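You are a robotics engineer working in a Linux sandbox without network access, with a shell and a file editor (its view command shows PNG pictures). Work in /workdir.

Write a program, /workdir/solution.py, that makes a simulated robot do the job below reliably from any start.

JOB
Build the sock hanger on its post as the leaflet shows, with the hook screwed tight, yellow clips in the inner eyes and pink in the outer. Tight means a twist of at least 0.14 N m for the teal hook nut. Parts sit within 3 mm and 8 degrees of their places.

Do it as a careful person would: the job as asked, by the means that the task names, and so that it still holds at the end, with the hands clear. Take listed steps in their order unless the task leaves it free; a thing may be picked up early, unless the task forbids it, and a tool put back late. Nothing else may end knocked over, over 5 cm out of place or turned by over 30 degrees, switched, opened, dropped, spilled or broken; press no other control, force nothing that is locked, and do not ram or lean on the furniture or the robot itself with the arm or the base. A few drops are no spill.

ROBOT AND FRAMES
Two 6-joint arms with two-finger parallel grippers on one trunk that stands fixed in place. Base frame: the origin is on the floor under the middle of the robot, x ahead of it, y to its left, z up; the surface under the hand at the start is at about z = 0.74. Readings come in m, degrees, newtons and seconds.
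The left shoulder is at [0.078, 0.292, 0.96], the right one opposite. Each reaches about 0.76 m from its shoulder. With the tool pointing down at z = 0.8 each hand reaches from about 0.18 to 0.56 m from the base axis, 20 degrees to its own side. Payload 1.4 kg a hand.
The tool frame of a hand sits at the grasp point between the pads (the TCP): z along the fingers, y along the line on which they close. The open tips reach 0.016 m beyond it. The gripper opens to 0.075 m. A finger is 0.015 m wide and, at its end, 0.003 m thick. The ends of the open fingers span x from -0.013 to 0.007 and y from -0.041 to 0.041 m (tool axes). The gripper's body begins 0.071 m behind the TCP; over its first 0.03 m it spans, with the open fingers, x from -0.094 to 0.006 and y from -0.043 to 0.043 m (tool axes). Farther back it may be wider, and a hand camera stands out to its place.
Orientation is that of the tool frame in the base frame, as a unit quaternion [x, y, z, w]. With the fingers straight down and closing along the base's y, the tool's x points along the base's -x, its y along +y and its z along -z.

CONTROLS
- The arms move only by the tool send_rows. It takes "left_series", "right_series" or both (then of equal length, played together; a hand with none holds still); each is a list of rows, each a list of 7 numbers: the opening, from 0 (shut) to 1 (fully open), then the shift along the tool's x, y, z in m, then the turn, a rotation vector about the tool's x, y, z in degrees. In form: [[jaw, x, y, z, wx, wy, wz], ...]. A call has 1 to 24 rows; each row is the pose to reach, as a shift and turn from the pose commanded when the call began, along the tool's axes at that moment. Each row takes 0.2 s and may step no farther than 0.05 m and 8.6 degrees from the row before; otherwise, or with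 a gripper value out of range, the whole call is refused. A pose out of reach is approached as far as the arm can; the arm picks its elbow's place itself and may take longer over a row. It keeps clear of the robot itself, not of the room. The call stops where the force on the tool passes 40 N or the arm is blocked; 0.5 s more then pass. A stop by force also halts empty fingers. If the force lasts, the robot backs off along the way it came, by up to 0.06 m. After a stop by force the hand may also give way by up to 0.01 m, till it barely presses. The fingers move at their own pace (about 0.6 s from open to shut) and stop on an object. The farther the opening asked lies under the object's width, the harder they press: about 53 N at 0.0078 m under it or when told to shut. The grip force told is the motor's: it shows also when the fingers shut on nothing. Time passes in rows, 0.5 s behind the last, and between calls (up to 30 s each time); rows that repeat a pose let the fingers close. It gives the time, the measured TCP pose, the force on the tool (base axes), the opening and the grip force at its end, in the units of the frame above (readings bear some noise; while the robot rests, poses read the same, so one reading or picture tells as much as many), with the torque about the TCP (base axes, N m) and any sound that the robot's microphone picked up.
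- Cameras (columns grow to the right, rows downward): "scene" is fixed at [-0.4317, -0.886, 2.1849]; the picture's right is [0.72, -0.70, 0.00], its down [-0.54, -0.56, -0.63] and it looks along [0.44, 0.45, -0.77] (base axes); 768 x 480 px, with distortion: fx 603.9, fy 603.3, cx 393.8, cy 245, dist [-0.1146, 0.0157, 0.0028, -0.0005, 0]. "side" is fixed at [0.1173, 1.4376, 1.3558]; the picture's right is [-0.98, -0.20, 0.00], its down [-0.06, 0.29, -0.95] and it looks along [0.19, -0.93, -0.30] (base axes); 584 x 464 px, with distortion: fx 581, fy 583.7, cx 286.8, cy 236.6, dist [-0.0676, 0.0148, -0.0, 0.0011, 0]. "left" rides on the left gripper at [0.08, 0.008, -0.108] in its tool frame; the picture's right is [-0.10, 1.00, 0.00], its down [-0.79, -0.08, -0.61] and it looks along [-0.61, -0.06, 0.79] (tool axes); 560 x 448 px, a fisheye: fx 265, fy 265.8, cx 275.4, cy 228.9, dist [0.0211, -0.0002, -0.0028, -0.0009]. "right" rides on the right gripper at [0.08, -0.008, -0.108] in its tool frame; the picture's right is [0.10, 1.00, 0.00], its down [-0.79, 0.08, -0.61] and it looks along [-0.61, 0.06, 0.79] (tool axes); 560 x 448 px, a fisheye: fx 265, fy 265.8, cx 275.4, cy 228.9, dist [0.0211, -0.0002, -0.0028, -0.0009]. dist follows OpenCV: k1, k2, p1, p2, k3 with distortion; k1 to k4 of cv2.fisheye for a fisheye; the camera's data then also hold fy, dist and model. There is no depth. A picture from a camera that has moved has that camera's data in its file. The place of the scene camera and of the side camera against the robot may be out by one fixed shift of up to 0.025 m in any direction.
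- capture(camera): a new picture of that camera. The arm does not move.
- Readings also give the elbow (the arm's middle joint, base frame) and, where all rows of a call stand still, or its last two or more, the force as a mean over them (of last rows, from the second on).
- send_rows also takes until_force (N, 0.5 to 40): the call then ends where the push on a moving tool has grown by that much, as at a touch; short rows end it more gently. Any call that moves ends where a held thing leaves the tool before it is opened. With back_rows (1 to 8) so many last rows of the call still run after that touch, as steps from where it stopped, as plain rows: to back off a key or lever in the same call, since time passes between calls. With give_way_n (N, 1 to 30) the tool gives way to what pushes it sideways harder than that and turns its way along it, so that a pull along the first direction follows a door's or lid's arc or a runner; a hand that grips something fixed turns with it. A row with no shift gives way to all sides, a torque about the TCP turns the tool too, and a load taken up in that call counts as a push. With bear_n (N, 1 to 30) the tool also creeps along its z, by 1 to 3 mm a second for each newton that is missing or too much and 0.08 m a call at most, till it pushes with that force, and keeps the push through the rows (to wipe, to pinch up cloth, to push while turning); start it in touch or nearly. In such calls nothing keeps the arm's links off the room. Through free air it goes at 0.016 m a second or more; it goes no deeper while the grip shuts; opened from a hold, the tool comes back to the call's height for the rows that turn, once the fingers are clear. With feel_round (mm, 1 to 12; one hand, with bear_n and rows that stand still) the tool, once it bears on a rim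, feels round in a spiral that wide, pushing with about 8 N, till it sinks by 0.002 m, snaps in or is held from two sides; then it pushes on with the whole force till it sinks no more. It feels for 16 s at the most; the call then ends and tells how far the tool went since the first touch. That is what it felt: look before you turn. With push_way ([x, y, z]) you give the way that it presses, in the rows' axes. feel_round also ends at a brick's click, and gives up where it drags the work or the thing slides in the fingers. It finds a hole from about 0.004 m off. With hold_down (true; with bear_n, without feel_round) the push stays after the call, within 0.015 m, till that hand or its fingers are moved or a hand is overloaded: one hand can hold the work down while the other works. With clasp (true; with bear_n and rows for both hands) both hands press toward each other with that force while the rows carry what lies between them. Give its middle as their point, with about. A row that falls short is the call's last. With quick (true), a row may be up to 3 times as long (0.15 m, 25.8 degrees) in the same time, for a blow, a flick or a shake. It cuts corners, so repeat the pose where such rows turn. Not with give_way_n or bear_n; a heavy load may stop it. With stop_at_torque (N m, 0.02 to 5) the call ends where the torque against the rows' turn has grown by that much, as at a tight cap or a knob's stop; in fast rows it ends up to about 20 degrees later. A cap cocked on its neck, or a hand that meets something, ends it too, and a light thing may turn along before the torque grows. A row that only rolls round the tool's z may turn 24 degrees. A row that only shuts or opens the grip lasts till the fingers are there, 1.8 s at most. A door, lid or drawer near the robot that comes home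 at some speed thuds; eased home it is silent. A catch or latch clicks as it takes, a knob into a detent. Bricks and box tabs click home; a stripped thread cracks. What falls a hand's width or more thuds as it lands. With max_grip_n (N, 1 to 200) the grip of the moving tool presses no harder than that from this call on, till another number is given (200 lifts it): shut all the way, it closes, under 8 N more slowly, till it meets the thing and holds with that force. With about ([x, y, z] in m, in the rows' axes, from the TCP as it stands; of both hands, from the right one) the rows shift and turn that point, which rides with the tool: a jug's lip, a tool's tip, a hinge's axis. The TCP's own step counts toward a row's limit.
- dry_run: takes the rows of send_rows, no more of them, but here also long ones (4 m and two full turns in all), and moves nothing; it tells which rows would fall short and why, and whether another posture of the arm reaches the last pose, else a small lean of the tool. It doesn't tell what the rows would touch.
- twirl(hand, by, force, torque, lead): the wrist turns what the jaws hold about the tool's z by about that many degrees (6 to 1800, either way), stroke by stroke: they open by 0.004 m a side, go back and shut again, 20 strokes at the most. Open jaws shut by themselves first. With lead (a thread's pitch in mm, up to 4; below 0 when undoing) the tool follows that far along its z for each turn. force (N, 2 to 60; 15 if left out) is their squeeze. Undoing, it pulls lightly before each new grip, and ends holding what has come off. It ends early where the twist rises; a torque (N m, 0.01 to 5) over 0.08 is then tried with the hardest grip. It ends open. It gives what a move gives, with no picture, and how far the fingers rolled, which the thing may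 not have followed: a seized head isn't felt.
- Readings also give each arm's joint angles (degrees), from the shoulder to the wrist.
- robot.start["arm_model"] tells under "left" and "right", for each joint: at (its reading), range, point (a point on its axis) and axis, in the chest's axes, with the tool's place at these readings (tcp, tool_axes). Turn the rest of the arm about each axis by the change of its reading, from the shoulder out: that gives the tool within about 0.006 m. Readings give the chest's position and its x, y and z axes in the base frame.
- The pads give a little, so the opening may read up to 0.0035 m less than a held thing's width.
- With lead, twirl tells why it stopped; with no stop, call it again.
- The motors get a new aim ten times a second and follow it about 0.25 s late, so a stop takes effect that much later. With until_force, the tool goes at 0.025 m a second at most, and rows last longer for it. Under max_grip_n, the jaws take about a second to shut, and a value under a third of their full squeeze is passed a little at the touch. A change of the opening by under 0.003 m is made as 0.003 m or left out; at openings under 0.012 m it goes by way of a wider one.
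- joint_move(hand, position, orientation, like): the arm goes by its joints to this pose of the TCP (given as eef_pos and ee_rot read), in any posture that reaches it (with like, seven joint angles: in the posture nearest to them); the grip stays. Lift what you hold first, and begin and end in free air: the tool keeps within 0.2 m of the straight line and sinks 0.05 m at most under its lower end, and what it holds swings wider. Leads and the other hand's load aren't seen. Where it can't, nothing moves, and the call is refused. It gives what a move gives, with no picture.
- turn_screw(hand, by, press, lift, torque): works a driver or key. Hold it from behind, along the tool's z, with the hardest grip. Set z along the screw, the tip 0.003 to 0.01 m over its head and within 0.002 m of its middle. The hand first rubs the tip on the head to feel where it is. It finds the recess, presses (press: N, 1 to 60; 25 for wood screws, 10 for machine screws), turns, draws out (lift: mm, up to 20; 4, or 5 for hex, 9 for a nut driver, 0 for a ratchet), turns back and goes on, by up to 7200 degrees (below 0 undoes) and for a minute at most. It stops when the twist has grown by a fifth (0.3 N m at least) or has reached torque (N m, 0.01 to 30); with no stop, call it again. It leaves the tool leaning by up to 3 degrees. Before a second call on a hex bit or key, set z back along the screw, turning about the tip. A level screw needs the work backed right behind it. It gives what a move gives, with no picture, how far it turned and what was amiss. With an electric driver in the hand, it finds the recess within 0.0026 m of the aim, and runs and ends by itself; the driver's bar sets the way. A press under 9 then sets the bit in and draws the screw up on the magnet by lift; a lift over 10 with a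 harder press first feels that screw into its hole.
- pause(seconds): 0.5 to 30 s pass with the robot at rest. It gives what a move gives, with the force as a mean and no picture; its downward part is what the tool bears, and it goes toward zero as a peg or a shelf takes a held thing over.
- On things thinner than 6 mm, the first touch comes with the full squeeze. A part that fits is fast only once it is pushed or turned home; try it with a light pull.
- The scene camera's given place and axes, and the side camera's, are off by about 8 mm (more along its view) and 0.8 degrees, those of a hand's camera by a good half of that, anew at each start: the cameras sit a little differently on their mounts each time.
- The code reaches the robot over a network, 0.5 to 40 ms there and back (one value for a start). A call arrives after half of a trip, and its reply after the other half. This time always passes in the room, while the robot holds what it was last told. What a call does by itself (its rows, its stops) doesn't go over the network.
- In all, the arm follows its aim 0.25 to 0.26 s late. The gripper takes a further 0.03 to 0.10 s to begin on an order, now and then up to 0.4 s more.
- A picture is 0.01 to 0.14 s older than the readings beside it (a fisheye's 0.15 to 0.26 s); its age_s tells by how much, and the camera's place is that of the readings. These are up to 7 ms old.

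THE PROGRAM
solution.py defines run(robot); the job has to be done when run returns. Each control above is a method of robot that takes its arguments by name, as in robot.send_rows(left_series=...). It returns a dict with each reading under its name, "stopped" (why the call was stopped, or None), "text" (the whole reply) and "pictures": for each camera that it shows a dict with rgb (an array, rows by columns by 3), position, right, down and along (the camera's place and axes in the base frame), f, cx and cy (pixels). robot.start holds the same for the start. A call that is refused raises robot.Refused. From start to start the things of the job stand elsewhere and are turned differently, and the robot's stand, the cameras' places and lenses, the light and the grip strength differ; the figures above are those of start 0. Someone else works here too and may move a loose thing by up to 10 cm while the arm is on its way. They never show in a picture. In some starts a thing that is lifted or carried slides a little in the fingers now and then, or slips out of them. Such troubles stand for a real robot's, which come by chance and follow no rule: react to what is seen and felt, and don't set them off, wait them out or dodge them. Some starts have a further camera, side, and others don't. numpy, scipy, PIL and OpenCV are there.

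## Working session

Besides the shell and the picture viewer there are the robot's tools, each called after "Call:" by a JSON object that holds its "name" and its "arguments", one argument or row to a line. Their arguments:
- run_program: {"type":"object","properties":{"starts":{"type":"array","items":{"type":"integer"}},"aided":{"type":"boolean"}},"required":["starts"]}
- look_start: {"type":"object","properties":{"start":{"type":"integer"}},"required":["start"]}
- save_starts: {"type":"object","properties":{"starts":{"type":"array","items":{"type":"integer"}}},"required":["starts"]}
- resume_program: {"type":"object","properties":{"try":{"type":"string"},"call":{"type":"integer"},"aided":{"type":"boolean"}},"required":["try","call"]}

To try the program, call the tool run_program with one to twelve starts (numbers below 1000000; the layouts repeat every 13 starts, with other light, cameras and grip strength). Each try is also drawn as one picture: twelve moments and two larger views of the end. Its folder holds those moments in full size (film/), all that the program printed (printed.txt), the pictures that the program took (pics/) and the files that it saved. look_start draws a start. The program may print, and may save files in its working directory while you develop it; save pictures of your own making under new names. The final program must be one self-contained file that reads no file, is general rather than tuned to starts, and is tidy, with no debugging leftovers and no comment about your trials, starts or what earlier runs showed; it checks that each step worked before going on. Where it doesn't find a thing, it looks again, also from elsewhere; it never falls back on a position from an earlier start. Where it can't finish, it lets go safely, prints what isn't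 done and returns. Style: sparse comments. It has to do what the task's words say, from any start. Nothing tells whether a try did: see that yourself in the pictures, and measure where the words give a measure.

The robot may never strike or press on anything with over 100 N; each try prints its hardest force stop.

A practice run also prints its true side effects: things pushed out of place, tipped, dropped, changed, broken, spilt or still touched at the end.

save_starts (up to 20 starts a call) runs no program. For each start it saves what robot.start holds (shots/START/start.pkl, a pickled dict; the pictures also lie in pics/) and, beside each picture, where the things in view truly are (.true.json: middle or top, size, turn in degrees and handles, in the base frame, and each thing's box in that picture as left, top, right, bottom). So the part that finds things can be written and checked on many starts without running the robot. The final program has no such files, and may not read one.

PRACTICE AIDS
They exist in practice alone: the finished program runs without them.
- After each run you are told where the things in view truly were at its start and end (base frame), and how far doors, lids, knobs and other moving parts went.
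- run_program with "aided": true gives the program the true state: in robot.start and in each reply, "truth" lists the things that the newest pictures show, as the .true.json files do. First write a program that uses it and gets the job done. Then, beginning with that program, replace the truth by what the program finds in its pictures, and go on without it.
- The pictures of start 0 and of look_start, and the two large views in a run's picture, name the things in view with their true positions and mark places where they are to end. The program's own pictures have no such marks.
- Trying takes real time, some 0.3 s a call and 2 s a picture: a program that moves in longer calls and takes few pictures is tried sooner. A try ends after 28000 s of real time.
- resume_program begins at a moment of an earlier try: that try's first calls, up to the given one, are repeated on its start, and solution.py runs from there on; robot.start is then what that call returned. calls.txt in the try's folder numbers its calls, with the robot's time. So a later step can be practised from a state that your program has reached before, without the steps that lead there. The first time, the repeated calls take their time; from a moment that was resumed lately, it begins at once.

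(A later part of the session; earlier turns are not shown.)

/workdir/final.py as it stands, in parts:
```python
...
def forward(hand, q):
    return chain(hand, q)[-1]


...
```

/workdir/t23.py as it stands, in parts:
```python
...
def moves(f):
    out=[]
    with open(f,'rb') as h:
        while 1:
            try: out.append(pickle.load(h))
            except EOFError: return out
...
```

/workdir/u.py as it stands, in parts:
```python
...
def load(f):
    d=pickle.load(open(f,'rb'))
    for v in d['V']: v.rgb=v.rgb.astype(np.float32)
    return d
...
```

```bash
cd /workdir; awk '/^--- (46|47|48|49) /{p=1} /^--- 50 /{p=0} p' runs/039_start2011/replies.txt | cut -c1-900; echo; cat runs/039_*/replies.txt runs/030_*/replies.txt | grep -v -E "^(---|left_|right_|t:|chest| ?t=| t:)" | sed -E 's/[-0-9.]+/N/g' | cut -c1-250 | sort | uniq -c | sort -rn | head -40
```

```text
--- 46 send_rows {} 
 t: 102.0
left_eef_pos: [0.2419, 0.5187, 1.0255]
left_ee_rot: [-0.42, 0.904, 0.032, 0.068]
left_contact_force: [1.9, 2.3, 1.5]
left_torque: [0.03, -0.04, -0.05]
left_width: 0.0748
left_grip_force: 0.0
left_joint angles: [-50.2, 5.3, 0.0, 87.8, 78.3, 90.0, -0.3]
left_elbow: [0.0878, 0.3339, 1.223]
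right_eef_pos: [0.3222, -0.3985, 0.7634]
right_ee_rot: [0.296, 0.886, -0.124, 0.333]
right_contact_force: [-1.1, 1.4, 2.1]
right_torque: [-0.02, 0.01, 0.02]
right_width: 0.035
right_grip_force: 0.1
right_joint angles: [-13.4, 14.6, 0.0, 161.7, -35.1, 106.6, 17.6]
right_elbow: [0.144, -0.3202, 1.2148]
right joints allow a turn about the tool's z of: [100.0, -140.0]
chest position: [0.0, 0.0, 0.9602]
chest axes: [[1.0, 0.0, 0.0], [0.0, 1.0, 0.0], [0.0, 0.0, 1.0]]
--- 47 send_rows {} 
 t: 103.0
left_eef_pos: [0.2419, 0.5187, 1.0255]
left_ee_rot: [-0.42, 0.904, 0.032, 0.068]
left_contact_force: [1.2, 1.5, 1.3]
left_mean force: [1.37, 1.51, 1.23]
left_torque: [0.02, -0.01, -0.04]
left_width: 0.0748
left_grip_force: 0.0
left_joint angles: [-50.2, 5.3, 0.0, 87.8, 78.3, 90.0, -0.3]
left_elbow: [0.0878, 0.3339, 1.223]
right_eef_pos: [0.3222, -0.3985, 0.7632]
right_ee_rot: [0.296, 0.886, -0.124, 0.333]
right_contact_force: [-1.1, 1.1, -0.2]
right_mean force: [-1.71, 0.81, 0.85]
right_torque: [0.0, 0.01, 0.0]
right_width: 0.0201
right_grip_force: 53.6
right_joint angles: [-13.4, 14.7, 0.0, 161.7, -35.1, 106.7, 17.7]
right_elbow: [0.145, -0.3201, 1.215]
right joints allow a turn about the tool's z of: [100.0, -140.0]
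chest position: [0.0, 0.0, 0.9602]
chest axes: [[1.0, 0.0, 0.0], [0.0, 1.0, 0.0], [0.0, 0.0, 1.0]]
--- 48 send_rows {} 
 t: 104.3
left_eef_pos: [0.242, 0.5184, 1.0255]
left_ee_rot: [-0.42, 0.904, 0.032, 0.068]
left_contact_force: [1.5, 1.9, 1.8]
left_torque: [-0.02, 0.0, -0.04]
left_width: 0.0748
left_grip_force: 0.1
left_joint angles: [-50.2, 5.3, 0.0, 87.8, 78.3, 90.0, -0.3]
left_elbow: [0.0878, 0.3339, 1.223]
right_eef_pos: [0.2992, -0.4079, 0.7656]
right_ee_rot: [0.296, 0.887, -0.123, 0.333]
right_contact_force: [2.0, 1.1, -1.9]
right_torque: [0.02, 0.03, -0.05]
right_width: 0.0201
right_grip_force: 53.6
right_joint angles: [-18.0, 11.5, 0.0, 166.4, -37.5, 103.6, 14.1]
right_elbow: [0.129, -0.3219, 1.2191]
right hand out of reach, approached as far as the arm can: row 4 (row 4: the arm would meet the robot's body; short by 0.006 m and 0.0 degrees)
right joints allow a turn about the tool's z of: [80.0, 0.0]
chest position: [0.0, 0.0, 0.9602]
chest axes: [[1.0, 0.0, 0.0], [0.0, 1.0, 0.0], [0.0, 0.0, 1.0]]
--- 49 send_rows {} 
 t: 105.9
left_eef_pos: [0.242, 0.5184, 1.0254]
left_ee_rot: [-0.421, 0.904, 0.032, 0.067]
left_contact_force: [1.4, 2.0, 1.5]
left_torque: [0.0, -0.02, -0.05]
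left_width: 0.0748
left_grip_force: 0.0
left_joint angles: [-50.2, 5.3, 0.0, 87.8, 78.3, 90.0, -0.3]
left_elbow: [0.0878, 0.3339, 1.223]
right_eef_pos: [0.3005, -0.4078, 0.7935]
right_ee_rot: [0.296, 0.887, -0.122, 0.332]
right_contact_force: [-0.6, -0.5, -1.7]
right_torque: [-0.03, -0.03, -0.02]
right_width: 0.0201
right_grip_force: 53.7
right_joint angles: [-17.9, -0.1, 0.0, 164.5, -23.9, 103.6, 14.1]
right_elbow: [0.079, -0.3061, 1.2239]
right joints allow a turn about the tool's z of: [90.0, 0.0]
chest position: [0.0, 0.0, 0.9602]
chest axes: [[1.0, 0.0, 0.0], [0.0, 1.0, 0.0], [0.0, 0.0, 1.0]]
--- 51 send_rows {} 
 t: 114.2
left_eef_pos: [0.2417, 0.5183, 1.0254]
left_ee_rot: [-0.421, 0.904, 0.032, 0.067]
left_contact_force: [0.2, 1.4, 0.9]
left_torque: [0.0, 0.01, -0.04]
left_width: 0.0748
left_grip_force: 0.1
left_joint angles: [-50.2, 5.2, 0.0, 87.9, 78.3, 90.0, -0.3]
left_elbow: [0.0878, 0.3339, 1.223]
right_eef_pos: [0.2704, -0.3889, 0.9553]
right_ee_rot: [0.851, 0.46, 0.251, -0.044]
right_contact_force: [0.8, 0.6, -1.3]
right_torque: [-0.05, -0.02, 0.04]
right_width: 0.0201
right_grip_force: 53.9
right_joint angles: [-53.9, -10.4, 0.0, 129.4, 62.3, 60.4, 69.0]
right_elbow: [0.0441, -0.278, 1.22]
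right joints allow a turn about the tool's z of: [40.0, -210.0]
chest position: [0.0, 0.0, 0.9602]
chest axes: [[1.0, 0.0, 0.0], [0.0, 1.0, 0.0], [0.0, 0.0, 1.0]]
--- 52 send_rows {} 
 t: 115.9
left_eef_pos: [0.2416, 0.5182, 1.0254]
left_ee_rot: [-0.421, 0.904, 0.032, 0.067]
left_contact_force: [0.9, 1.8, 0.2]
left_torque: [0.04, -0.03, -0.01]
left_width: 0.0748
left_grip_force: 0.3
left_joint angles: [-50.2, 5.2, 0.0, 87.9, 78.3, 90.0, -0.3]
left_elbow: [0.0878, 0.3339, 1.223]
right_eef_pos: [0.2671, -0.3884, 1.0126]
right_ee_rot: [0.896, 0.297, 0.307, -0.121]
right_contact_force: [0.4, -0.8, -0.8]
right_torque: [-0.05, 0.01, 0.01]
right_width: 0.0201
right_grip_force: 54.4
right_joint angles: [-60.4, -12.9, 0.0, 123.2, 77.7, 52.2, 80.1]
right_elbow: [0.041, -0.2661, 1.217]
right joints allow a turn about the tool's z of: [30.0, -220.0]
chest position: [0.0, 0.0, 0.9602]
chest axes: [[1.0, 0.0, 0.0], [0.0, 1.0, 0.0], [0.0, 0.0, 1.0]]
--- 53 send_rows {} 
 t: 118.1
left_eef_pos: [0.2415, 0.5182, 1.0253]
left_ee_rot: [-0.421, 0.904, 0.032, 0.067]
left_contact_force: [1.4, 1.0, 0.3]
left_torque: [0.0, -0.06, -0.02]
left_width: 0.0748
left_grip_force: 0.1
left_joint angles: [-50.2, 5.2, 0.0, 87.9, 78.3, 90.0, -0.3]
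left_elbow: [0.0878, 0.3339, 1.223]
right_eef_pos: [0.3371, -0.3947, 0.9101]
right_ee_rot: [0.896, 0.297, 0.307, -0.122]
right_contact_force: [-1.3, -0.4, 1.8]
right_torque: [-0.02, 0.02, 0.02]
right_width: 0.0201
right_grip_force: 53.8
right_joint angles: [-46.9, 2.9, 0.0, 133.7, 40.9, 51.5, 97.2]
right_elbow: [0.0829, -0.3239, 1.2242]
right joints allow a turn about the tool's z of: [10.0, -230.0]
chest position: [0.0, 0.0, 0.9602]
chest axes: [[1.0, 0.0, 0.0], [0.0, 1.0, 0.0], [0.0, 0.0, 1.0]]
--- 54 send_rows {} 
 t: 119.6
left_eef_pos: [0.2415, 0.5182, 1.0253]
left_ee_rot: [-0.421, 0.904, 0.032, 0.067]
left_contact_force: [2.2, 0.3, 0.0]
left_torque: [0.0, -0.01, -0.04]
left_width: 0.0748
left_grip_force: 0.0
left_joint angles: [-50.2, 5.2, 0.0, 87.9, 78.3, 90.0, -0.3]
left_elbow: [0.0878, 0.3339, 1.223]
right_eef_pos: [0.3818, -0.4179, 0.9003]
right_ee_rot: [0.895, 0.297, 0.31, -0.122]
right_contact_force: [-1.1, 0.5, 0.8]
right_torque: [-0.02, 0.02, 0.03]
right_width: 0.0201
right_grip_force: 53.9
right_joint angles: [-43.8, 13.2, 0.0, 124.6, 37.0, 51.4, 101.3]
right_elbow: [0.1181, -0.356, 1.2169]
right joints allow a turn about the tool's z of: [10.0, -230.0]
chest position: [0.0, 0.0, 0.9602]
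chest axes: [[1.0, 0.0, 0.0], [0.0, 1.0, 0.0], [0.0, 0.0, 1.0]]
--- 56 send_rows {} 
 t: 121.1
left_eef_pos: [0.2415, 0.5181, 1.0253]
left_ee_rot: [-0.421, 0.904, 0.032, 0.067]
left_contact_force: [0.6, 1.0, 0.8]
left_torque: [-0.01, -0.04, -0.06]
left_width: 0.0748
left_grip_force: 0.0
left_joint angles: [-50.2, 5.2, 0.0, 87.9, 78.3, 90.0, -0.3]
left_elbow: [0.0878, 0.3339, 1.223]
right_eef_pos: [0.383, -0.4183, 0.8935]
right_ee_rot: [0.892, 0.299, 0.317, -0.119]
right_contact_force: [-0.4, 0.0, 2.0]
right_torque: [-0.01, 0.05, -0.04]
right_width: 0.0201
right_grip_force: 54.3
right_joint angles: [-43.9, 14.3, 0.0, 125.6, 34.4, 50.7, 101.0]
right_elbow: [0.1211, -0.359, 1.2161]
right joints allow a turn about the tool's z of: [10.0, -230.0]
chest position: [0.0, 0.0, 0.9602]
chest axes: [[1.0, 0.0, 0.0], [0.0, 1.0, 0.0], [0.0, 0.0, 1.0]]
--- 58 send_rows {} 
 t: 122.7
left_eef_pos: [0.2413, 0.5182, 1.0254]
left_ee_rot: [-0.421, 0.904, 0.032, 0.067]
left_contact_force: [0.4, 1.1, 1.0]
left_torque: [-0.01, -0.01, -0.02]
left_width: 0.0748
left_grip_force: 0.0
left_joint angles: [-50.2, 5.2, 0.0, 87.9, 78.3, 90.0, -0.3]
left_elbow: [0.0878, 0.3339, 1.223]
right_eef_pos: [0.3829, -0.4169, 0.9019]
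right_ee_rot: [0.892, 0.298, 0.316, -0.122]
right_contact_force: [0.4, -0.5, -2.1]
right_torque: [0.0, -0.05, -0.01]
right_width: 0.0201
right_grip_force: 53.7
right_joint angles: [-43.7, 13.1, 0.0, 124.6, 36.8, 50.8, 101.2]
right_elbow: [0.1182, -0.355, 1.2171]
right joints allow a turn about the tool's z of: [10.0, -230.0]
chest position: [0.0, 0.0, 0.9602]
chest axes: [[1.0, 0.0, 0.0], [0.0, 1.0, 0.0], [0.0, 0.0, 1.0]]
--- 59 send_rows {} 
 t: 124.0
left_eef_pos: [0.2413, 0.5182, 1.0254]
left_ee_rot: [-0.421, 0.904, 0.032, 0.067]
left_contact_force: [1.1, 1.2, 1.2]
left_torque: [0.0, -0.03, -0.03]
left_width: 0.0748
left_grip_force: 0.0
left_joint angles: [-50.2, 5.2, 0.0, 88.0, 78.4, 90.0, -0.3]
left_elbow: [0.0878, 0.3339, 1.223]
right_eef_pos: [0.3832, -0.4173, 0.8936]
right_ee_rot: [0.893, 0.297, 0.317, -0.12]
right_contact_force: [-0.6, -0.1, 0.9]
right_torque: [-0.03, 0.02, 0.02]
right_width: 0.0201
right_grip_force: 53.6
right_joint angles: [-43.7, 14.2, 0.0, 125.8, 34.2, 50.7, 101.4]
right_elbow: [0.121, -0.3581, 1.216]
right joints allow a turn about the tool's z of: [10.0, -230.0]
chest position: [0.0, 0.0, 0.9602]
chest axes: [[1.0, 0.0, 0.0], [0.0, 1.0, 0.0], [0.0, 0.0, 1.0]]
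--- 61 send_rows {} 
 t: 125.5
left_eef_pos: [0.2412, 0.5182, 1.0254]
left_ee_rot: [-0.421, 0.904, 0.032, 0.067]
left_contact_force: [0.7, 0.8, 0.5]
left_torque: [0.0, -0.03, -0.03]
left_width: 0.0748
left_grip_force: 0.0
left_joint angles: [-50.2, 5.2, 0.0, 88.0, 78.4, 90.0, -0.3]
left_elbow: [0.0878, 0.3339, 1.223]
right_eef_pos: [0.3829, -0.4169, 0.9023]
right_ee_rot: [0.892, 0.297, 0.317, -0.121]
right_contact_force: [-0.1, 0.8, -1.7]
right_torque: [-0.06, 0.0, 0.0]
right_width: 0.0201
right_grip_force: 54.7
right_joint angles: [-43.7, 12.9, 0.0, 125.0, 36.4, 50.7, 101.5]
right_elbow: [0.1169, -0.355, 1.217]
right joints allow a turn about the tool's z of: [10.0, -230.0]
chest position: [0.0, 0.0, 0.9602]
chest axes: [[1.0, 0.0, 0.0], [0.0, 1.0, 0.0], [0.0, 0.0, 1.0]]
--- 62 send_rows {} 
 t: 126.9
left_eef_pos: [0.2412, 0.5182, 1.0254]
left_ee_rot: [-0.421, 0.904, 0.032, 0.067]
left_contact_force: [1.7, 1.8, 0.4]
left_torque: [0.02, 0.0, -0.07]
left_width: 0.0748
left_grip_force: 0.1
left_joint angles: [-50.2, 5.2, 0.0, 88.0, 78.4, 90.0, -0.3]
left_elbow: [0.0878, 0.3339, 1.223]
right_eef_pos: [0.3832, -0.4172, 0.8938]
right_ee_rot: [0.891, 0.298, 0.319, -0.121]
right_contact_force: [0.4, 0.1, 0.9]
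right_torque: [-0.03, 0.08, 0.02]
right_width: 0.0201
right_grip_force: 54.1
right_joint angles: [-43.8, 14.2, 0.0, 125.9, 34.1, 50.5, 101.4]
right_elbow: [0.121, -0.3589, 1.216]
right joints allow a turn about the tool's z of: [10.0, -230.0]
chest position: [0.0, 0.0, 0.9602]
chest axes: [[1.0, 0.0, 0.0], [0.0, 1.0, 0.0], [0.0, 0.0, 1.0]]
--- 64 send_rows {} 
 t: 128.4
left_eef_pos: [0.2412, 0.5181, 1.0254]
left_ee_rot: [-0.422, 0.904, 0.032, 0.067]
left_contact_force: [1.1, 0.3, 0.7]
left_torque: [-0.01, 0.03, 0.0]
left_width: 0.0748
left_grip_force: 0.0
left_joint angles: [-50.2, 5.2, 0.0, 88.0, 78.4, 90.0, -0.3]
left_elbow: [0.0878, 0.3339, 1.223]
right_eef_pos: [0.3868, -0.4192, 0.8868]
right_ee_rot: [0.885, 0.3, 0.336, -0.116]
right_contact_force: [-0.3, 0.0, 6.1]
right_torque: [0.0, 0.19, -0.02]
right_width: 0.0201
right_grip_force: 53.9
right_joint angles: [-44.1, 15.8, 0.0, 127.0, 30.1, 48.8, 101.0]
right_elbow: [0.1262, -0.364, 1.2142]
right joints allow a turn about the tool's z of: [10.0, -230.0]
chest position: [0.0, 0.0, 0.9602]
chest axes: [[1.0, 0.0, 0.0001], [0.0, 1.0, 0.0], [-0.0001, 0.0, 1.0]]
--- 66 send_rows {} 
 t: 129.9
left_eef_pos: [0.2411, 0.5181, 1.0254]
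left_ee_rot: [-0.422, 0.904, 0.032, 0.067]
left_contact_force: [1.0, 1.3, -0.2]
left_torque: [-0.04, -0.01, -0.05]
left_width: 0.0748
left_grip_force: 0.0
left_joint angles: [-50.2, 5.1, 0.0, 88.0, 78.4, 90.0, -0.3]
left_elbow: [0.0878, 0.3339, 1.223]
right_eef_pos: [0.3914, -0.4159, 0.9024]
right_ee_rot: [0.884, 0.3, 0.339, -0.118]
right_contact_force: [0.3, -0.8, -1.8]
right_torque: [-0.03, -0.1, 0.02]
right_width: 0.0201
right_grip_force: 53.9
right_joint angles: [-43.2, 13.8, 0.0, 125.5, 32.8, 48.6, 102.4]
right_elbow: [0.12, -0.357, 1.2161]
right joints allow a turn about the tool's z of: [10.0, -230.0]
chest position: [0.0, 0.0, 0.9602]
chest axes: [[1.0, 0.0, 0.0], [0.0, 1.0, 0.0], [0.0, 0.0, 1.0]]
--- 67 send_rows {} 
 t: 131.3
left_eef_pos: [0.2411, 0.5181, 1.0254]
left_ee_rot: [-0.422, 0.904, 0.032, 0.067]
left_contact_force: [1.2, 0.5, 0.2]
left_torque: [-0.02, -0.02, -0.05]
left_width: 0.0748
left_grip_force: 0.1
left_joint angles: [-50.2, 5.1, 0.0, 88.0, 78.4, 90.0, -0.3]
left_elbow: [0.0878, 0.3339, 1.223]
right_eef_pos: [0.3818, -0.4171, 0.9024]
right_ee_rot: [0.893, 0.298, 0.314, -0.121]
right_contact_force: [0.5, -0.8, -2.5]
right_torque: [0.02, -0.01, 0.01]
right_width: 0.0201
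right_grip_force: 53.4
right_joint angles: [-43.9, 13.0, 0.0, 124.7, 37.0, 50.9, 101.0]
right_elbow: [0.1169, -0.3549, 1.2169]
right joints allow a turn about the tool's z of: [10.0, -230.0]
chest position: [0.0, 0.0, 0.9602]
chest axes: [[1.0, 0.0, 0.0], [0.0, 1.0, 0.0], [0.0, 0.0, 1.0]]
--- 69 send_rows {} 
 t: 132.8
left_eef_pos: [0.241, 0.5181, 1.0254]
left_ee_rot: [-0.422, 0.904, 0.032, 0.067]
left_contact_force: [1.3, 0.3, 0.4]
left_torque: [0.0, 0.0, -0.07]
left_width: 0.0748
left_grip_force: 0.1
left_joint angles: [-50.2, 5.1, 0.0, 88.0, 78.4, 90.0, -0.3]
left_elbow: [0.0878, 0.3339, 1.223]
right_eef_pos: [0.3819, -0.4183, 0.8924]
right_ee_rot: [0.892, 0.3, 0.317, -0.121]
right_contact_force: [1.1, 0.7, 1.1]
right_torque: [0.0, 0.07, 0.01]
right_width: 0.0201
right_grip_force: 53.8
right_joint angles: [-44.1, 14.5, 0.0, 125.6, 34.6, 50.7, 100.7]
right_elbow: [0.122, -0.3601, 1.2161]
right joints allow a turn about the tool's z of: [10.0, -230.0]
chest position: [0.0, 0.0, 0.9602]
chest axes: [[1.0, 0.0, 0.0], [0.0, 1.0, 0.0], [0.0, 0.0, 1.0]]
--- 71 send_rows {} 
 t: 134.4
left_eef_pos: [0.241, 0.518, 1.0254]
left_ee_rot: [-0.422, 0.904, 0.032, 0.067]
left_contact_force: [1.5, 1.0, 1.6]
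left_torque: [-0.01, -0.04, 0.01]
left_width: 0.0748
left_grip_force: 0.1
left_joint angles: [-50.2, 5.1, 0.0, 88.0, 78.4, 90.0, -0.3]
left_elbow: [0.0878, 0.333, 1.2229]
right_eef_pos: [0.3805, -0.4182, 0.8771]
right_ee_rot: [0.884, 0.295, 0.341, -0.124]
right_contact_force: [-0.3, -0.2, 1.9]
right_torque: [0.02, 0.08, -0.04]
right_width: 0.0201
right_grip_force: 53.7
right_joint angles: [-45.1, 17.2, 0.0, 128.6, 28.6, 47.8, 100.1]
right_elbow: [0.1289, -0.369, 1.212]
right joints allow a turn about the tool's z of: [10.0, -230.0]
chest position: [0.0, 0.0, 0.9602]
chest axes: [[1.0, 0.0, 0.0], [0.0, 1.0, 0.0], [0.0, 0.0, 1.0]]
--- 73 send_rows {} 
 t: 135.9
left_eef_pos: [0.241, 0.518, 1.0254]
left_ee_rot: [-0.422, 0.904, 0.032, 0.067]
left_contact_force: [1.2, 0.7, -0.2]
left_torque: [0.06, -0.03, -0.04]
left_width: 0.0748
left_grip_force: 0.1
left_joint angles: [-50.2, 5.1, 0.0, 88.0, 78.4, 90.0, -0.3]
left_elbow: [0.0878, 0.333, 1.2229]
right_eef_pos: [0.3829, -0.4162, 0.889]
right_ee_rot: [0.894, 0.296, 0.313, -0.123]
right_contact_force: [0.0, -0.8, -2.4]
right_torque: [0.01, -0.09, 0.02]
right_width: 0.0201
right_grip_force: 54.1
right_joint angles: [-43.5, 14.8, 0.0, 126.0, 33.7, 51.0, 101.8]
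right_elbow: [0.123, -0.3601, 1.2149]
right joints allow a turn about the tool's z of: [10.0, -230.0]
< truncated lines 401-8265 >
....04, 0.03]
left_width: 0.0279
left_grip_force: 0.2
left_joint angles: [-50.2, 4.1, 0.0, 88.7, 78.2, 90.5, -0.4]
left_elbow: [0.085, 0.3299, 1.2231]
right_eef_pos: [0.4383, -0.0468, 0.7685]
right_ee_rot: [0.489, 0.868, -0.034, 0.076]
right_contact_force: [-1.4, -0.3, 1.4]
right_mean force: [-0.93, -0.91, 1.64]
right_torque: [-0.05, 0.02, 0.0]
right_width: 0.0194
right_grip_force: 0.1
right_joint angles: [31.8, 51.0, 0.0, 79.2, 48.9, 99.5, 90.4]
right_elbow: [0.2511, -0.181, 1.1262]
right joints allow a turn about the tool's z of: [20.0, -210.0]
chest position: [0.0, 0.0, 0.9602]
chest axes: [[1.0, 0.0, 0.0], [0.0, 1.0, 0.0], [0.0, 0.0, 1.0]]
--- 636 send_rows {} 
 t: 996.6
left_eef_pos: [0.2383, 0.5169, 1.0273]
left_ee_rot: [-0.42, 0.904, 0.038, 0.07]
left_contact_force: [-0.8, 0.2, -0.8]
left_torque: [0.04, -0.05, -0.03]
left_width: 0.0279
left_grip_force: 0.1
left_joint angles: [-50.2, 4.0, 0.0, 88.7, 78.2, 90.5, -0.4]
left_elbow: [0.085, 0.3299, 1.2231]
right_eef_pos: [0.4339, -0.0442, 0.7977]
right_ee_rot: [0.487, 0.869, -0.035, 0.076]
right_contact_force: [0.0, -1.0, -1.7]
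right_torque: [0.0, -0.06, 0.01]
right_width: 0.0194
right_grip_force: 0.0
right_joint angles: [32.4, 47.8, 0.0, 78.0, 53.6, 99.5, 90.9]
right_elbow: [0.2421, -0.1851, 1.137]
right joints allow a turn about the tool's z of: [20.0, -220.0]
chest position: [0.0, 0.0, 0.9602]
chest axes: [[1.0, 0.0, 0.0], [0.0, 1.0, 0.0], [0.0, 0.0, 1.0]]
--- 638 send_rows {} 
 t: 1014.0
left_eef_pos: [0.2381, 0.5168, 1.0274]
left_ee_rot: [-0.42, 0.904, 0.038, 0.07]
left_contact_force: [0.4, 0.2, 0.7]
left_mean force: [0.19, 0.08, -0.38]
left_torque: [0.0, 0.0, 0.0]
left_width: 0.0279
left_grip_force: 0.1
left_joint angles: [-50.2, 4.0, 0.0, 88.7, 78.2, 90.5, -0.5]
left_elbow: [0.085, 0.3299, 1.2231]
right_eef_pos: [0.4345, -0.0427, 0.7996]
right_ee_rot: [0.487, 0.869, -0.032, 0.077]
right_contact_force: [1.2, -0.4, -0.6]
right_mean force: [0.5, -0.13, -1.53]
right_torque: [0.02, -0.04, 0.07]
right_width: 0.0194
right_grip_force: 0.1
right_joint angles: [32.5, 47.6, 0.0, 77.8, 53.6, 99.5, 90.9]
right_elbow: [0.2409, -0.1849, 1.1379]
right joints allow a turn about the tool's z of: [20.0, -220.0]
chest position: [0.0, 0.0, 0.9602]
chest axes: [[1.0, 0.0, 0.0], [0.0, 1.0, 0.0], [0.0, 0.0, 1.0]]
--- 639 send_rows {} 
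 t: 1015.9
left_eef_pos: [0.2381, 0.5168, 1.0274]
left_ee_rot: [-0.42, 0.904, 0.038, 0.07]
left_contact_force: [-1.1, 0.0, 0.7]
left_torque: [0.01, -0.02, -0.02]
left_width: 0.0279
left_grip_force: 0.0
left_joint angles: [-50.2, 4.0, 0.0, 88.7, 78.2, 90.5, -0.5]
left_elbow: [0.085, 0.3299, 1.2231]
right_eef_pos: [0.4343, -0.0447, 0.8783]
right_ee_rot: [0.487, 0.869, -0.034, 0.076]
right_contact_force: [0.5, -0.3, -1.4]
right_torque: [0.05, -0.02, 0.03]
right_width: 0.0194
right_grip_force: 0.0
right_joint angles: [32.3, 42.6, 0.0, 68.2, 68.4, 99.6, 90.8]
right_elbow: [0.228, -0.1941, 1.154]
right joints allow a turn about the tool's z of: [20.0, -210.0]
chest position: [0.0, 0.0, 0.9602]
chest axes: [[1.0, 0.0, 0.0], [0.0, 1.0, 0.0], [0.0, 0.0, 1.0]]
--- 640 send_rows {} 
 t: 1021.3
left_eef_pos: [0.2381, 0.5168, 1.0274]
left_ee_rot: [-0.419, 0.904, 0.038, 0.07]
left_contact_force: [-0.2, -0.4, 0.0]
left_torque: [0.0, 0.02, 0.05]
left_width: 0.0279
left_grip_force: 0.2
left_joint angles: [-50.2, 4.0, 0.0, 88.7, 78.2, 90.5, -0.5]
left_elbow: [0.085, 0.3299, 1.2231]
right_eef_pos: [0.3936, 0.0244, 0.806]
right_ee_rot: [0.825, -0.564, 0.012, -0.018]
right_contact_force: [0.7, 0.9, 0.7]
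right_torque: [-0.05, -0.01, -0.06]
right_width: 0.0194
right_grip_force: 0.0
right_joint angles: [49.4, 53.6, 0.0, 66.3, 57.8, 91.1, -62.0]
right_elbow: [0.2111, -0.123, 1.1171]
right joints allow a turn about the tool's z of: [190.0, -50.0]
chest position: [0.0, 0.0, 0.9602]
chest axes: [[1.0, 0.0, 0.0], [0.0, 1.0, 0.0], [0.0, 0.0, 1.0]]
--- 641 send_rows {} 
 t: 1022.4
left_eef_pos: [0.2381, 0.5168, 1.0274]
left_ee_rot: [-0.419, 0.904, 0.038, 0.07]
left_contact_force: [0.3, 0.1, 0.3]
left_torque: [0.01, 0.01, 0.0]
left_width: 0.0279
left_grip_force: 0.1
left_joint angles: [-50.2, 4.0, 0.0, 88.7, 78.2, 90.5, -0.5]
left_elbow: [0.085, 0.3299, 1.2231]
right_eef_pos: [0.3927, 0.0332, 0.8003]
right_ee_rot: [0.869, -0.494, 0.008, -0.016]
right_contact_force: [-1.5, -2.3, 1.2]
right_torque: [0.0, -0.01, -0.02]
right_width: 0.0194
right_grip_force: 0.0
right_joint angles: [50.3, 54.3, 0.0, 66.4, 57.4, 90.6, -70.5]
right_elbow: [0.21, -0.12, 1.1138]
right joints allow a turn about the tool's z of: [190.0, -40.0]
chest position: [0.0, 0.0, 0.9602]
chest axes: [[1.0, 0.0, 0.0], [0.0, 1.0, 0.0], [0.0, 0.0, 1.0]]
--- 643 send_rows {} 
 t: 1024.0
left_eef_pos: [0.2381, 0.5168, 1.0274]
left_ee_rot: [-0.419, 0.904, 0.038, 0.07]
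left_contact_force: [-0.2, 0.4, -0.2]
left_torque: [0.01, 0.02, 0.05]
left_width: 0.0279
left_grip_force: 0.0
left_joint angles: [-50.2, 4.0, 0.0, 88.7, 78.2, 90.5, -0.5]
left_elbow: [0.085, 0.3299, 1.2231]
right_eef_pos: [0.3947, 0.0254, 0.7838]
right_ee_rot: [0.869, -0.495, 0.007, 0.007]
right_contact_force: [-2.7, -2.8, 0.1]
right_torque: [-0.02, 0.0, 0.01]
right_width: 0.0194
right_grip_force: 0.0
right_joint angles: [49.7, 57.3, 0.0, 64.9, 58.4, 90.9, -71.1]
right_elbow: [0.217, -0.1151, 1.1028]
right joints allow a turn about the tool's z of: [190.0, -40.0]
chest position: [0.0, 0.0, 0.9602]
chest axes: [[1.0, 0.0, 0.0], [0.0, 1.0, 0.0], [0.0, 0.0, 1.0]]
--- 645 send_rows {} 
 t: 1025.6
left_eef_pos: [0.238, 0.5168, 1.0274]
left_ee_rot: [-0.419, 0.904, 0.038, 0.07]
left_contact_force: [-0.2, 0.8, 0.3]
left_torque: [0.01, -0.04, 0.01]
left_width: 0.0279
left_grip_force: 0.0
left_joint angles: [-50.2, 4.0, 0.0, 88.7, 78.2, 90.5, -0.5]
left_elbow: [0.085, 0.3299, 1.2231]
right_eef_pos: [0.3977, 0.0266, 0.7677]
right_ee_rot: [0.868, -0.496, 0.004, 0.009]
right_contact_force: [-2.1, -3.2, 0.7]
right_torque: [-0.04, 0.01, -0.03]
right_width: 0.0194
right_grip_force: 0.1
right_joint angles: [49.3, 60.0, 0.0, 63.5, 57.5, 90.6, -71.2]
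right_elbow: [0.2221, -0.111, 1.092]
right joints allow a turn about the tool's z of: [190.0, -40.0]
chest position: [0.0, 0.0, 0.9602]
chest axes: [[1.0, 0.0, 0.0], [0.0, 1.0, 0.0], [0.0, 0.0, 1.0]]
--- 646 send_rows {} 
 t: 1026.5
left_eef_pos: [0.238, 0.5168, 1.0274]
left_ee_rot: [-0.419, 0.904, 0.038, 0.07]
left_contact_force: [0.8, 0.3, -0.1]
left_mean force: [-0.24, 0.2, -0.18]
left_torque: [0.01, -0.02, 0.04]
left_width: 0.0279
left_grip_force: 0.0
left_joint angles: [-50.2, 4.0, 0.0, 88.7, 78.2, 90.5, -0.5]
left_elbow: [0.085, 0.3299, 1.2231]
right_eef_pos: [0.3981, 0.0265, 0.7674]
right_ee_rot: [0.869, -0.495, 0.002, 0.009]
right_contact_force: [-2.8, -2.8, 0.3]
right_mean force: [-3.49, -3.24, 1.12]
right_torque: [-0.03, -0.02, -0.02]
right_width: 0.0092
right_grip_force: 54.2
right_joint angles: [49.2, 60.0, 0.0, 63.4, 57.6, 90.4, -71.3]
right_elbow: [0.222, -0.1121, 1.0921]
right joints allow a turn about the tool's z of: [190.0, -40.0]
chest position: [0.0, 0.0, 0.9602]
chest axes: [[1.0, 0.0, 0.0], [0.0, 1.0, 0.0], [0.0, 0.0, 1.0]]
--- 647 send_rows {} 
 t: 1027.8
left_eef_pos: [0.238, 0.5168, 1.0274]
left_ee_rot: [-0.419, 0.904, 0.038, 0.07]
left_contact_force: [0.3, 0.0, 0.2]
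left_torque: [0.0, 0.0, 0.06]
left_width: 0.0279
left_grip_force: 0.0
left_joint angles: [-50.2, 4.0, 0.0, 88.7, 78.2, 90.5, -0.5]
left_elbow: [0.085, 0.3299, 1.2231]
right_eef_pos: [0.399, 0.0264, 0.7874]
right_ee_rot: [0.868, -0.496, 0.002, 0.008]
right_contact_force: [0.3, -0.1, -1.6]
right_torque: [0.05, -0.01, -0.01]
right_width: 0.0092
right_grip_force: 54.2
right_joint angles: [49.2, 58.2, 0.0, 62.1, 60.6, 90.5, -71.4]
right_elbow: [0.2203, -0.115, 1.099]
right joints allow a turn about the tool's z of: [190.0, -40.0]
chest position: [0.0, 0.0, 0.9602]
chest axes: [[1.0, 0.0, 0.0], [0.0, 1.0, 0.0], [0.0, 0.0, 1.0]]
--- 648 send_rows {} 
 t: 1029.2
left_eef_pos: [0.238, 0.5168, 1.0274]
left_ee_rot: [-0.419, 0.904, 0.038, 0.07]
left_contact_force: [0.0, 0.0, -0.8]
left_torque: [0.01, 0.01, -0.01]
left_width: 0.0279
left_grip_force: 0.1
left_joint angles: [-50.2, 4.0, 0.0, 88.7, 78.2, 90.5, -0.5]
left_elbow: [0.085, 0.3299, 1.2231]
right_eef_pos: [0.4008, 0.0254, 0.7905]
right_ee_rot: [0.861, -0.508, 0.0, 0.007]
right_contact_force: [-0.1, -0.3, -0.2]
right_torque: [0.02, -0.01, 0.01]
right_width: 0.0092
right_grip_force: 54.3
right_joint angles: [48.8, 58.3, 0.0, 61.1, 61.3, 90.2, -70.1]
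right_elbow: [0.221, -0.1159, 1.0992]
right joints allow a turn about the tool's z of: [190.0, -40.0]
chest position: [0.0, 0.0, 0.9602]
chest axes: [[1.0, 0.0, 0.0], [0.0, 1.0, 0.0], [0.0, 0.0, 1.0]]
--- 649 send_rows {} 
 t: 1032.0
left_eef_pos: [0.238, 0.5168, 1.0274]
left_ee_rot: [-0.419, 0.904, 0.038, 0.07]
left_contact_force: [0.4, 0.2, 0.6]
left_torque: [0.01, -0.03, 0.01]
left_width: 0.0279
left_grip_force: 0.2
left_joint angles: [-50.2, 4.0, 0.0, 88.7, 78.2, 90.5, -0.5]
left_elbow: [0.085, 0.3299, 1.2231]
right_eef_pos: [0.3955, 0.0256, 0.8683]
right_ee_rot: [0.864, -0.503, 0.0, 0.008]
right_contact_force: [0.7, 1.3, -0.7]
right_torque: [0.07, -0.01, -0.01]
right_width: 0.0092
right_grip_force: 54.3
right_joint angles: [49.3, 53.4, 0.0, 52.5, 75.0, 90.3, -70.3]
right_elbow: [0.2111, -0.1241, 1.1171]
right joints allow a turn about the tool's z of: [50.0, -40.0]
chest position: [0.0, 0.0, 0.9602]
chest axes: [[1.0, 0.0, 0.0], [0.0, 1.0, 0.0], [0.0, 0.0, 1.0]]
--- 651 send_rows {} 
 t: 1034.2
left_eef_pos: [0.2379, 0.5169, 1.0274]
left_ee_rot: [-0.42, 0.904, 0.038, 0.07]
left_contact_force: [0.2, -0.3, -0.1]
left_torque: [0.0, 0.0, 0.01]
left_width: 0.0279
left_grip_force: 0.2
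left_joint angles: [-50.2, 4.0, 0.0, 88.7, 78.2, 90.5, -0.5]
left_elbow: [0.085, 0.3299, 1.2231]
right_eef_pos: [0.4096, 0.0214, 0.8108]
right_ee_rot: [0.877, -0.473, -0.017, -0.083]
right_contact_force: [0.3, 0.5, -0.2]
right_torque: [-0.05, -0.01, -0.01]
right_width: 0.0092
right_grip_force: 54.3
right_joint angles: [46.2, 46.4, 0.0, 78.1, 46.7, 85.6, -76.7]
right_elbow: [0.2059, -0.148, 1.142]
right joints allow a turn about the tool's z of: [200.0, -40.0]
chest position: [0.0, 0.0, 0.9602]
chest axes: [[1.0, 0.0, 0.0], [0.0, 1.0, 0.0], [0.0, 0.0, 1.0]]
--- 653 send_rows {} 
 t: 1036.6
left_eef_pos: [0.238, 0.5168, 1.0274]
left_ee_rot: [-0.419, 0.904, 0.038, 0.07]
left_contact_force: [0.5, -0.2, -0.1]
left_torque: [0.0, 0.0, 0.0]
left_width: 0.0279
left_grip_force: 0.1
left_joint angles: [-50.2, 4.0, 0.0, 88.7, 78.2, 90.5, -0.5]
left_elbow: [0.085, 0.3299, 1.2231]
right_eef_pos: [0.4108, 0.0205, 0.7767]
right_ee_rot: [0.876, -0.475, -0.019, -0.081]
right_contact_force: [-0.4, 0.5, 3.9]
right_torque: [-0.33, -0.09, -0.04]
right_width: 0.0092
right_grip_force: 54.1
right_joint angles: [46.0, 50.0, 0.0, 79.9, 41.7, 85.5, -76.7]
right_elbow: [0.2138, -0.1399, 1.1299]
right joints allow a turn about the tool's z of: [200.0, -40.0]
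chest position: [-0.0001, 0.0, 0.9602]
chest axes: [[1.0, 0.0, 0.0001], [0.0, 1.0, 0.0], [-0.0001, 0.0, 1.0]]
--- 654 send_rows {} 
 t: 1038.0
left_eef_pos: [0.238, 0.5168, 1.0274]
left_ee_rot: [-0.419, 0.904, 0.038, 0.07]
left_contact_force: [-0.2, 0.0, 0.8]
left_mean force: [0.23, 0.28, 0.06]
left_torque: [-0.01, -0.05, 0.0]
left_width: 0.0279
left_grip_force: 0.1
left_joint angles: [-50.2, 4.0, 0.0, 88.7, 78.2, 90.5, -0.5]
left_elbow: [0.085, 0.3299, 1.2231]
right_eef_pos: [0.4103, 0.0208, 0.7776]
right_ee_rot: [0.877, -0.474, -0.018, -0.081]
right_contact_force: [-0.2, 0.0, 0.2]
right_mean force: [-0.18, -0.1, 0.29]
right_torque: [-0.02, 0.0, 0.0]
right_width: 0.0201
right_grip_force: 0.1
right_joint angles: [46.1, 49.9, 0.0, 79.9, 41.8, 85.6, -76.7]
right_elbow: [0.2138, -0.1399, 1.1299]
right joints allow a turn about the tool's z of: [200.0, -40.0]
chest position: [0.0, 0.0, 0.9602]
chest axes: [[1.0, 0.0, 0.0], [0.0, 1.0, 0.0], [0.0, 0.0, 1.0]]
--- 655 send_rows {} 
 t: 1039.5
left_eef_pos: [0.238, 0.5168, 1.0274]
left_ee_rot: [-0.419, 0.904, 0.038, 0.07]
left_contact_force: [0.1, 0.0, -0.1]
left_torque: [-0.02, -0.04, 0.0]
left_width: 0.0279
left_grip_force: 0.1
left_joint angles: [-50.2, 4.0, 0.0, 88.7, 78.2, 90.5, -0.5]
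left_elbow: [0.085, 0.3299, 1.2231]
right_eef_pos: [0.4082, 0.0144, 0.8063]
right_ee_rot: [0.876, -0.475, -0.018, -0.079]
right_contact_force: [-0.5, 0.0, -1.1]
right_torque: [0.03, -0.04, -0.06]
right_width: 0.0201
right_grip_force: 0.1
right_joint angles: [45.8, 46.0, 0.0, 80.0, 45.9, 85.6, -77.1]
right_elbow: [0.2062, -0.15, 1.143]
right joints allow a turn about the tool's z of: [200.0, -40.0]
chest position: [0.0, 0.0, 0.9602]
chest axes: [[1.0, 0.0, 0.0], [0.0, 1.0, 0.0], [0.0, 0.0, 1.0]]
--- 657 send_rows {} 
 t: 1051.7
left_eef_pos: [0.238, 0.5168, 1.0275]
left_ee_rot: [-0.419, 0.904, 0.038, 0.07]
left_contact_force: [-0.6, 1.1, 1.2]
left_mean force: [0.23, 0.37, -0.46]
left_torque: [0.02, 0.01, 0.03]
left_width: 0.0279
left_grip_force: 0.0
left_joint angles: [-50.2, 4.0, 0.0, 88.7, 78.2, 90.5, -0.5]
left_elbow: [0.085, 0.3299, 1.2231]
right_eef_pos: [0.4091, 0.0146, 0.8076]
right_ee_rot: [0.876, -0.475, -0.017, -0.08]
right_contact_force: [-0.3, 1.3, -1.9]
right_mean force: [0.03, 0.48, -1.01]
right_torque: [0.05, 0.0, -0.03]
right_width: 0.0201
right_grip_force: 0.0
right_joint angles: [45.7, 45.9, 0.0, 79.8, 45.9, 85.6, -77.1]
right_elbow: [0.2061, -0.15, 1.144]
right joints allow a turn about the tool's z of: [200.0, -40.0]
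chest position: [0.0, 0.0, 0.9602]
chest axes: [[1.0, 0.0, 0.0], [0.0, 1.0, 0.0], [0.0, 0.0, 1.0]]
--- 658 send_rows {} 
 t: 1053.0
left_eef_pos: [0.238, 0.5168, 1.0275]
left_ee_rot: [-0.419, 0.904, 0.038, 0.07]
left_contact_force: [1.3, 0.2, 0.2]
left_torque: [0.03, -0.01, 0.02]
left_width: 0.0279
left_grip_force: 0.1
left_joint angles: [-50.2, 4.0, 0.0, 88.7, 78.2, 90.5, -0.5]
left_elbow: [0.085, 0.3299, 1.2231]
right_eef_pos: [0.4226, -0.0049, 0.8136]
right_ee_rot: [0.89, -0.454, 0.023, -0.041]
right_contact_force: [-1.9, -2.1, -0.2]
right_torque: [0.12, 0.04, -0.02]
right_width: 0.0201
right_grip_force: 0.0
right_joint angles: [44.8, 47.0, 0.0, 76.9, 50.7, 91.1, -81.1]
right_elbow: [0.211, -0.15, 1.1401]
right joints allow a turn about the tool's z of: [210.0, -30.0]
chest position: [0.0, 0.0, 0.9602]
chest axes: [[1.0, 0.0, 0.0], [0.0, 1.0, 0.0], [0.0, 0.0, 1.0]]

   5050 right joints allow a turn about the tool's z of: [N, N]
    511 left joints allow a turn about the tool's z of: [N, N]
    187 stops so far: N, the hardest at N N
      2 stopped in row N (right hand): the torque grew by the amount asked; the commanded pose is now the measured one
      1 stopped in row N (right hand): the force on the tool passed its limit at N N (the readings are from after the stop); the commanded pose is now the measured one
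      1 stopped in row N (left hand): the held thing left the tool; the commanded pose is now the measured one
      1 right hand out of reach, approached as far as the arm can: row N (row N: the arm would meet the robot's body; short by N m and N degrees)
```

```bash
cd /workdir; cat > t83.py <<'EOF'
from u import *
from j_build import *
for R in sorted(glob.glob('runs/039_*')+glob.glob('runs/030_*')):
    try: f=open(R+'/moves.pkl','rb')
    except: continue
    m=[];s=[]
    while 1:
        try: c,hand,start,path,before,aim,q,lead,way,free=pickle.load(f)
        except EOFError: break
        if free:
            e=np.linalg.norm(gap(forward(hand,q),forward(hand,path[-1]))[:3])/MM
            (m if len(path)>8 else s).append(e)
    print(R,len(m),np.percentile(m,[50,90,98,100]).round(1),len(s),np.percentile(s,[50,90,98,100]).round(1))
EOF
python3 t83.py; for r in 2006 2007 2008 2010 2014; do echo == $r; grep -E "STRAIGHT|FINAL|PRINT|STUCK" runs/039_start$r/log.txt | sed -E 's/ z\[.*\] hub/ hub/; s/np.float64//g' | cut -c1-150; done
```

```text
runs/030_start169 80 [1.9 3.6 4.7 5.4] 177 [1.5 2.8 4.1 8.1]
runs/030_start179 80 [1.5 3.4 5.3 6.1] 179 [1.3 2.7 4.2 5.2]
runs/030_start180 104 [1.7 3.7 5.9 7.4] 240 [ 1.5  3.6  5.9 14.2]
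runs/030_start181 101 [1.7 3.8 5.8 7. ] 245 [1.5 3.5 5.3 9.3]
runs/039_start2006 177 [1.8 3.6 5.1 6.9] 304 [ 1.6  3.1  5.  20. ]
runs/039_start2007 96 [1.9 4.  5.5 7.5] 287 [ 1.5  3.1  6.3 37.5]
runs/039_start2008 102 [ 2.1  3.7  6.  11.2] 271 [1.7 3.3 5.  6.5]
runs/039_start2010 103 [2.1 4.5 5.3 7.4] 285 [1.7 3.7 6.  8.5]
runs/039_start2011 92 [ 3.1  7.2  8.5 10.7] 226 [ 3.3  6.3  9.7 14.9]
runs/039_start2014 91 [2.  4.3 6.4 8.4] 215 [1.7 4.  6.7 9.5]
== 2006
4261 c915 t1436 STRAIGHTEN [-93.9  97.  826.7] z[0.01 0.02 1.  ] x[-0.7   0.72 -0.01] nut -33 hub 0 arms -1.5 -0.5 -0.5 -1.0
4411 c939 t1465 STRAIGHTEN [-96.7 -93.7 827.9] z[-0.01  0.02  1.  ] x[-0.72 -0.7   0.01] nut -33 hub 0 arms -1.5 -0.5 -0.5 -0.5
4534 c963 t1497 FINAL nut -32 hub 0 arms -0.5 0.0 0.0 0.0 [(-0.2), (2.0), (1.0), (-1.9)]
4534 c963 t1497 STRAIGHTEN [ 97.1 -94.2 827.3] z[-0.01 -0.01  1.  ] x[ 0.72 -0.69  0.  ] nut -32 hub 0 arms -0.5 0.0 0.0 0.0
4697 c993 t1539 FINAL nut -33 hub -1 arms -2.0 -0.5 -1.0 -1.0 [(-2.2), (-1.0), (-0.7), (-3.9)]
4697 c993 t1539 STRAIGHTEN [-94.1  97.1 828.2] z[-0.01 -0.02  1.  ] x[-0.7   0.72  0.  ] nut -33 hub -1 arms -2.0 -0.5 -1.0 -1.0
4828 c1015 t1569 STRAIGHTEN [-97.8 -92.3 827.9] z[-0.04  0.05  1.  ] x[-0.73 -0.69  0.01] nut -33 hub -1 arms -2.0 -1.0 -0.5 -0.5
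4982 c1045 t1608 FINAL nut -32 hub 1 arms 0.5 0.0 0.5 1.5 [(3.4), (1.6), (1.4)]
4982 c1045 t1608 STUCK 1 []
5078 c1066 t1661 STUCK 2 []
5162 c1085 t1708 STUCK 3 []
5243 c1104 t1752 STUCK 4 []
5315 c1122 t1794 STUCK 5 []
5378 c1140 t1834 STUCK 6 []
5450 c1159 t1879 STUCK 7 []
5450 c1159 t1879 PRINT Stopped: a part is lost or out of reach.
5454 c1160 t1883 PRINT Not done: 1 hanger arm(s) not in place; 1 yellow clip(s) not in place; 1 pink clip(s) not in place; an arm out of line.
== 2007
4095 c840 t1267 STRAIGHTEN [-93.8  97.2 827.3] z[0.03 0.03 1.  ] x[-0.7   0.72  0.  ] nut -143 hub -2 arms -2.0 -1.5 -1.5 -2.5
4266 c868 t1302 FINAL nut -143 hub -2 arms -2.0 -1.0 -1.5 -2.5 [(-2.0), (-1.4), (-0.1), (0.2)]
4267 c868 t1302 STRAIGHTEN [-94.1  96.9 827.3] z[0.03 0.02 1.  ] x[-0.7   0.72  0.  ] nut -143 hub -2 arms -2.0 -1.0 -1.5 -2.5
4452 c899 t1347 FINAL nut -142 hub -1 arms -2.0 -1.5 -1.0 -1.5 [(-0.0), (-0.6), (1.7), (1.8)]
4463 c901 t1354 PRINT The sock hanger is built.
== 2008
3702 c761 t1117 STRAIGHTEN [ 96.8 -93.8 827.1] z[-0.02 -0.02  1.  ] x[ 0.73 -0.69  0.  ] nut 180 hub 0 arms -1.5 0.5 -1.0 0.5
3932 c790 t1156 STRAIGHTEN [-97.8 -93.4 827. ] z[-0.02  0.02  1.  ] x[-0.72 -0.69  0.  ] nut 179 hub -2 arms -2.5 -0.5 -2.0 -1.5
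4098 c816 t1189 FINAL nut -178 hub 2 arms 0.5 2.5 1.0 2.0 [(5.1), (6.1), (1.7), (2.8)]
4099 c816 t1189 STRAIGHTEN [-98.9  91.7 826.9] z[-0.04 -0.05  1.  ] x[-0.73  0.68 -0.  ] nut -178 hub 2 arms 0.5 2.5 1.0 2.0
4230 c837 t1215 STRAIGHTEN [ 99.9 -91.2 827.5] z[-0.01  0.    1.  ] x[ 0.74 -0.67  0.01] nut -180 hub 0 arms -1.5 0.5 -0.5 -0.5
4425 c865 t1250 STRAIGHTEN [ 93.1  97.1 827. ] z[-0.01  0.01  1.  ] x[0.69 0.72 0.  ] nut 180 hub 0 arms -1.5 0.0 -1.0 -1.0
4575 c894 t1292 FINAL nut -180 hub 0 arms -1.5 0.5 0.0 -0.5 [(-1.4), (2.3), (-2.3), (1.3)]
4575 c894 t1292 STRAIGHTEN [ 97.  -93.6 827.3] z[-0.03 -0.02  1.  ] x[ 0.72 -0.69  0.01] nut -180 hub 0 arms -1.5 0.5 0.0 -0.5
4743 c922 t1328 STRAIGHTEN [-96.9 -93.7 827.1] z[-0.03  0.03  1.  ] x[-0.72 -0.7   0.  ] nut 179 hub -1 arms -1.5 -1.0 -1.5 -2.0
4878 c947 t1361 FINAL nut -179 hub 0 arms 0.5 0.5 0.0 0.0 [(-0.3), (3.1), (1.0), (1.1)]
4878 c947 t1361 STRAIGHTEN [ 97.7 -93.3 826.4] z[ 0.01 -0.01  1.  ] x[ 0.73 -0.68 -0.01] nut -179 hub 0 arms 0.5 0.5 0.0 0.0
5053 c980 t1404 FINAL nut 180 hub -1 arms -1.0 -0.5 -1.5 -2.0 [(-3.5), (0.4), (-1.5), (-2.4)]
5064 c982 t1410 PRINT Not done: an arm out of line.
== 2010
4264 c870 t1306 STRAIGHTEN [-94.3  97.3 826.2] z[-0.01  0.01  1.  ] x[-0.7   0.72 -0.01] nut -163 hub -1 arms -1.5 -0.5 -0.5 -0.5
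4416 c894 t1337 STRAIGHTEN [-97.8 -93.  826.9] z[-0.03  0.03  1.  ] x[-0.72 -0.69 -0.  ] nut -162 hub 0 arms -1.5 0.5 0.5 -0.5
4559 c921 t1375 FINAL nut -162 hub 0 arms -0.0 0.5 0.5 -0.5 [(1.3), (0.9), (-0.3), (1.9)]
4569 c923 t1381 PRINT The sock hanger is built.
== 2014
3146 c687 t1023 STRAIGHTEN [ 93.2 -96.3 827.6] z[0.   0.02 1.  ] x[ 0.69 -0.72  0.01] nut 147 hub -1 arms -2.0 -1.0 -1.0 -1.0
3308 c713 t1053 STRAIGHTEN [-98.3 -93.4 827.3] z[ 0.02 -0.02  1.  ] x[-0.72 -0.69  0.  ] nut 149 hub 0 arms -1.0 -0.0 0.5 0.0
3444 c732 t1076 STRAIGHTEN [-94.1  97.6 826.8] z[-0.01 -0.    1.  ] x[-0.69  0.72 -0.  ] nut 148 hub 0 arms -0.0 -1.0 0.5 0.0
3601 c759 t1113 FINAL nut 149 hub 0 arms 0.5 -0.0 0.5 0.0 [(2.0), (-0.1), (0.9), (0.7)]
3614 c761 t1121 PRINT The sock hanger is built.
```

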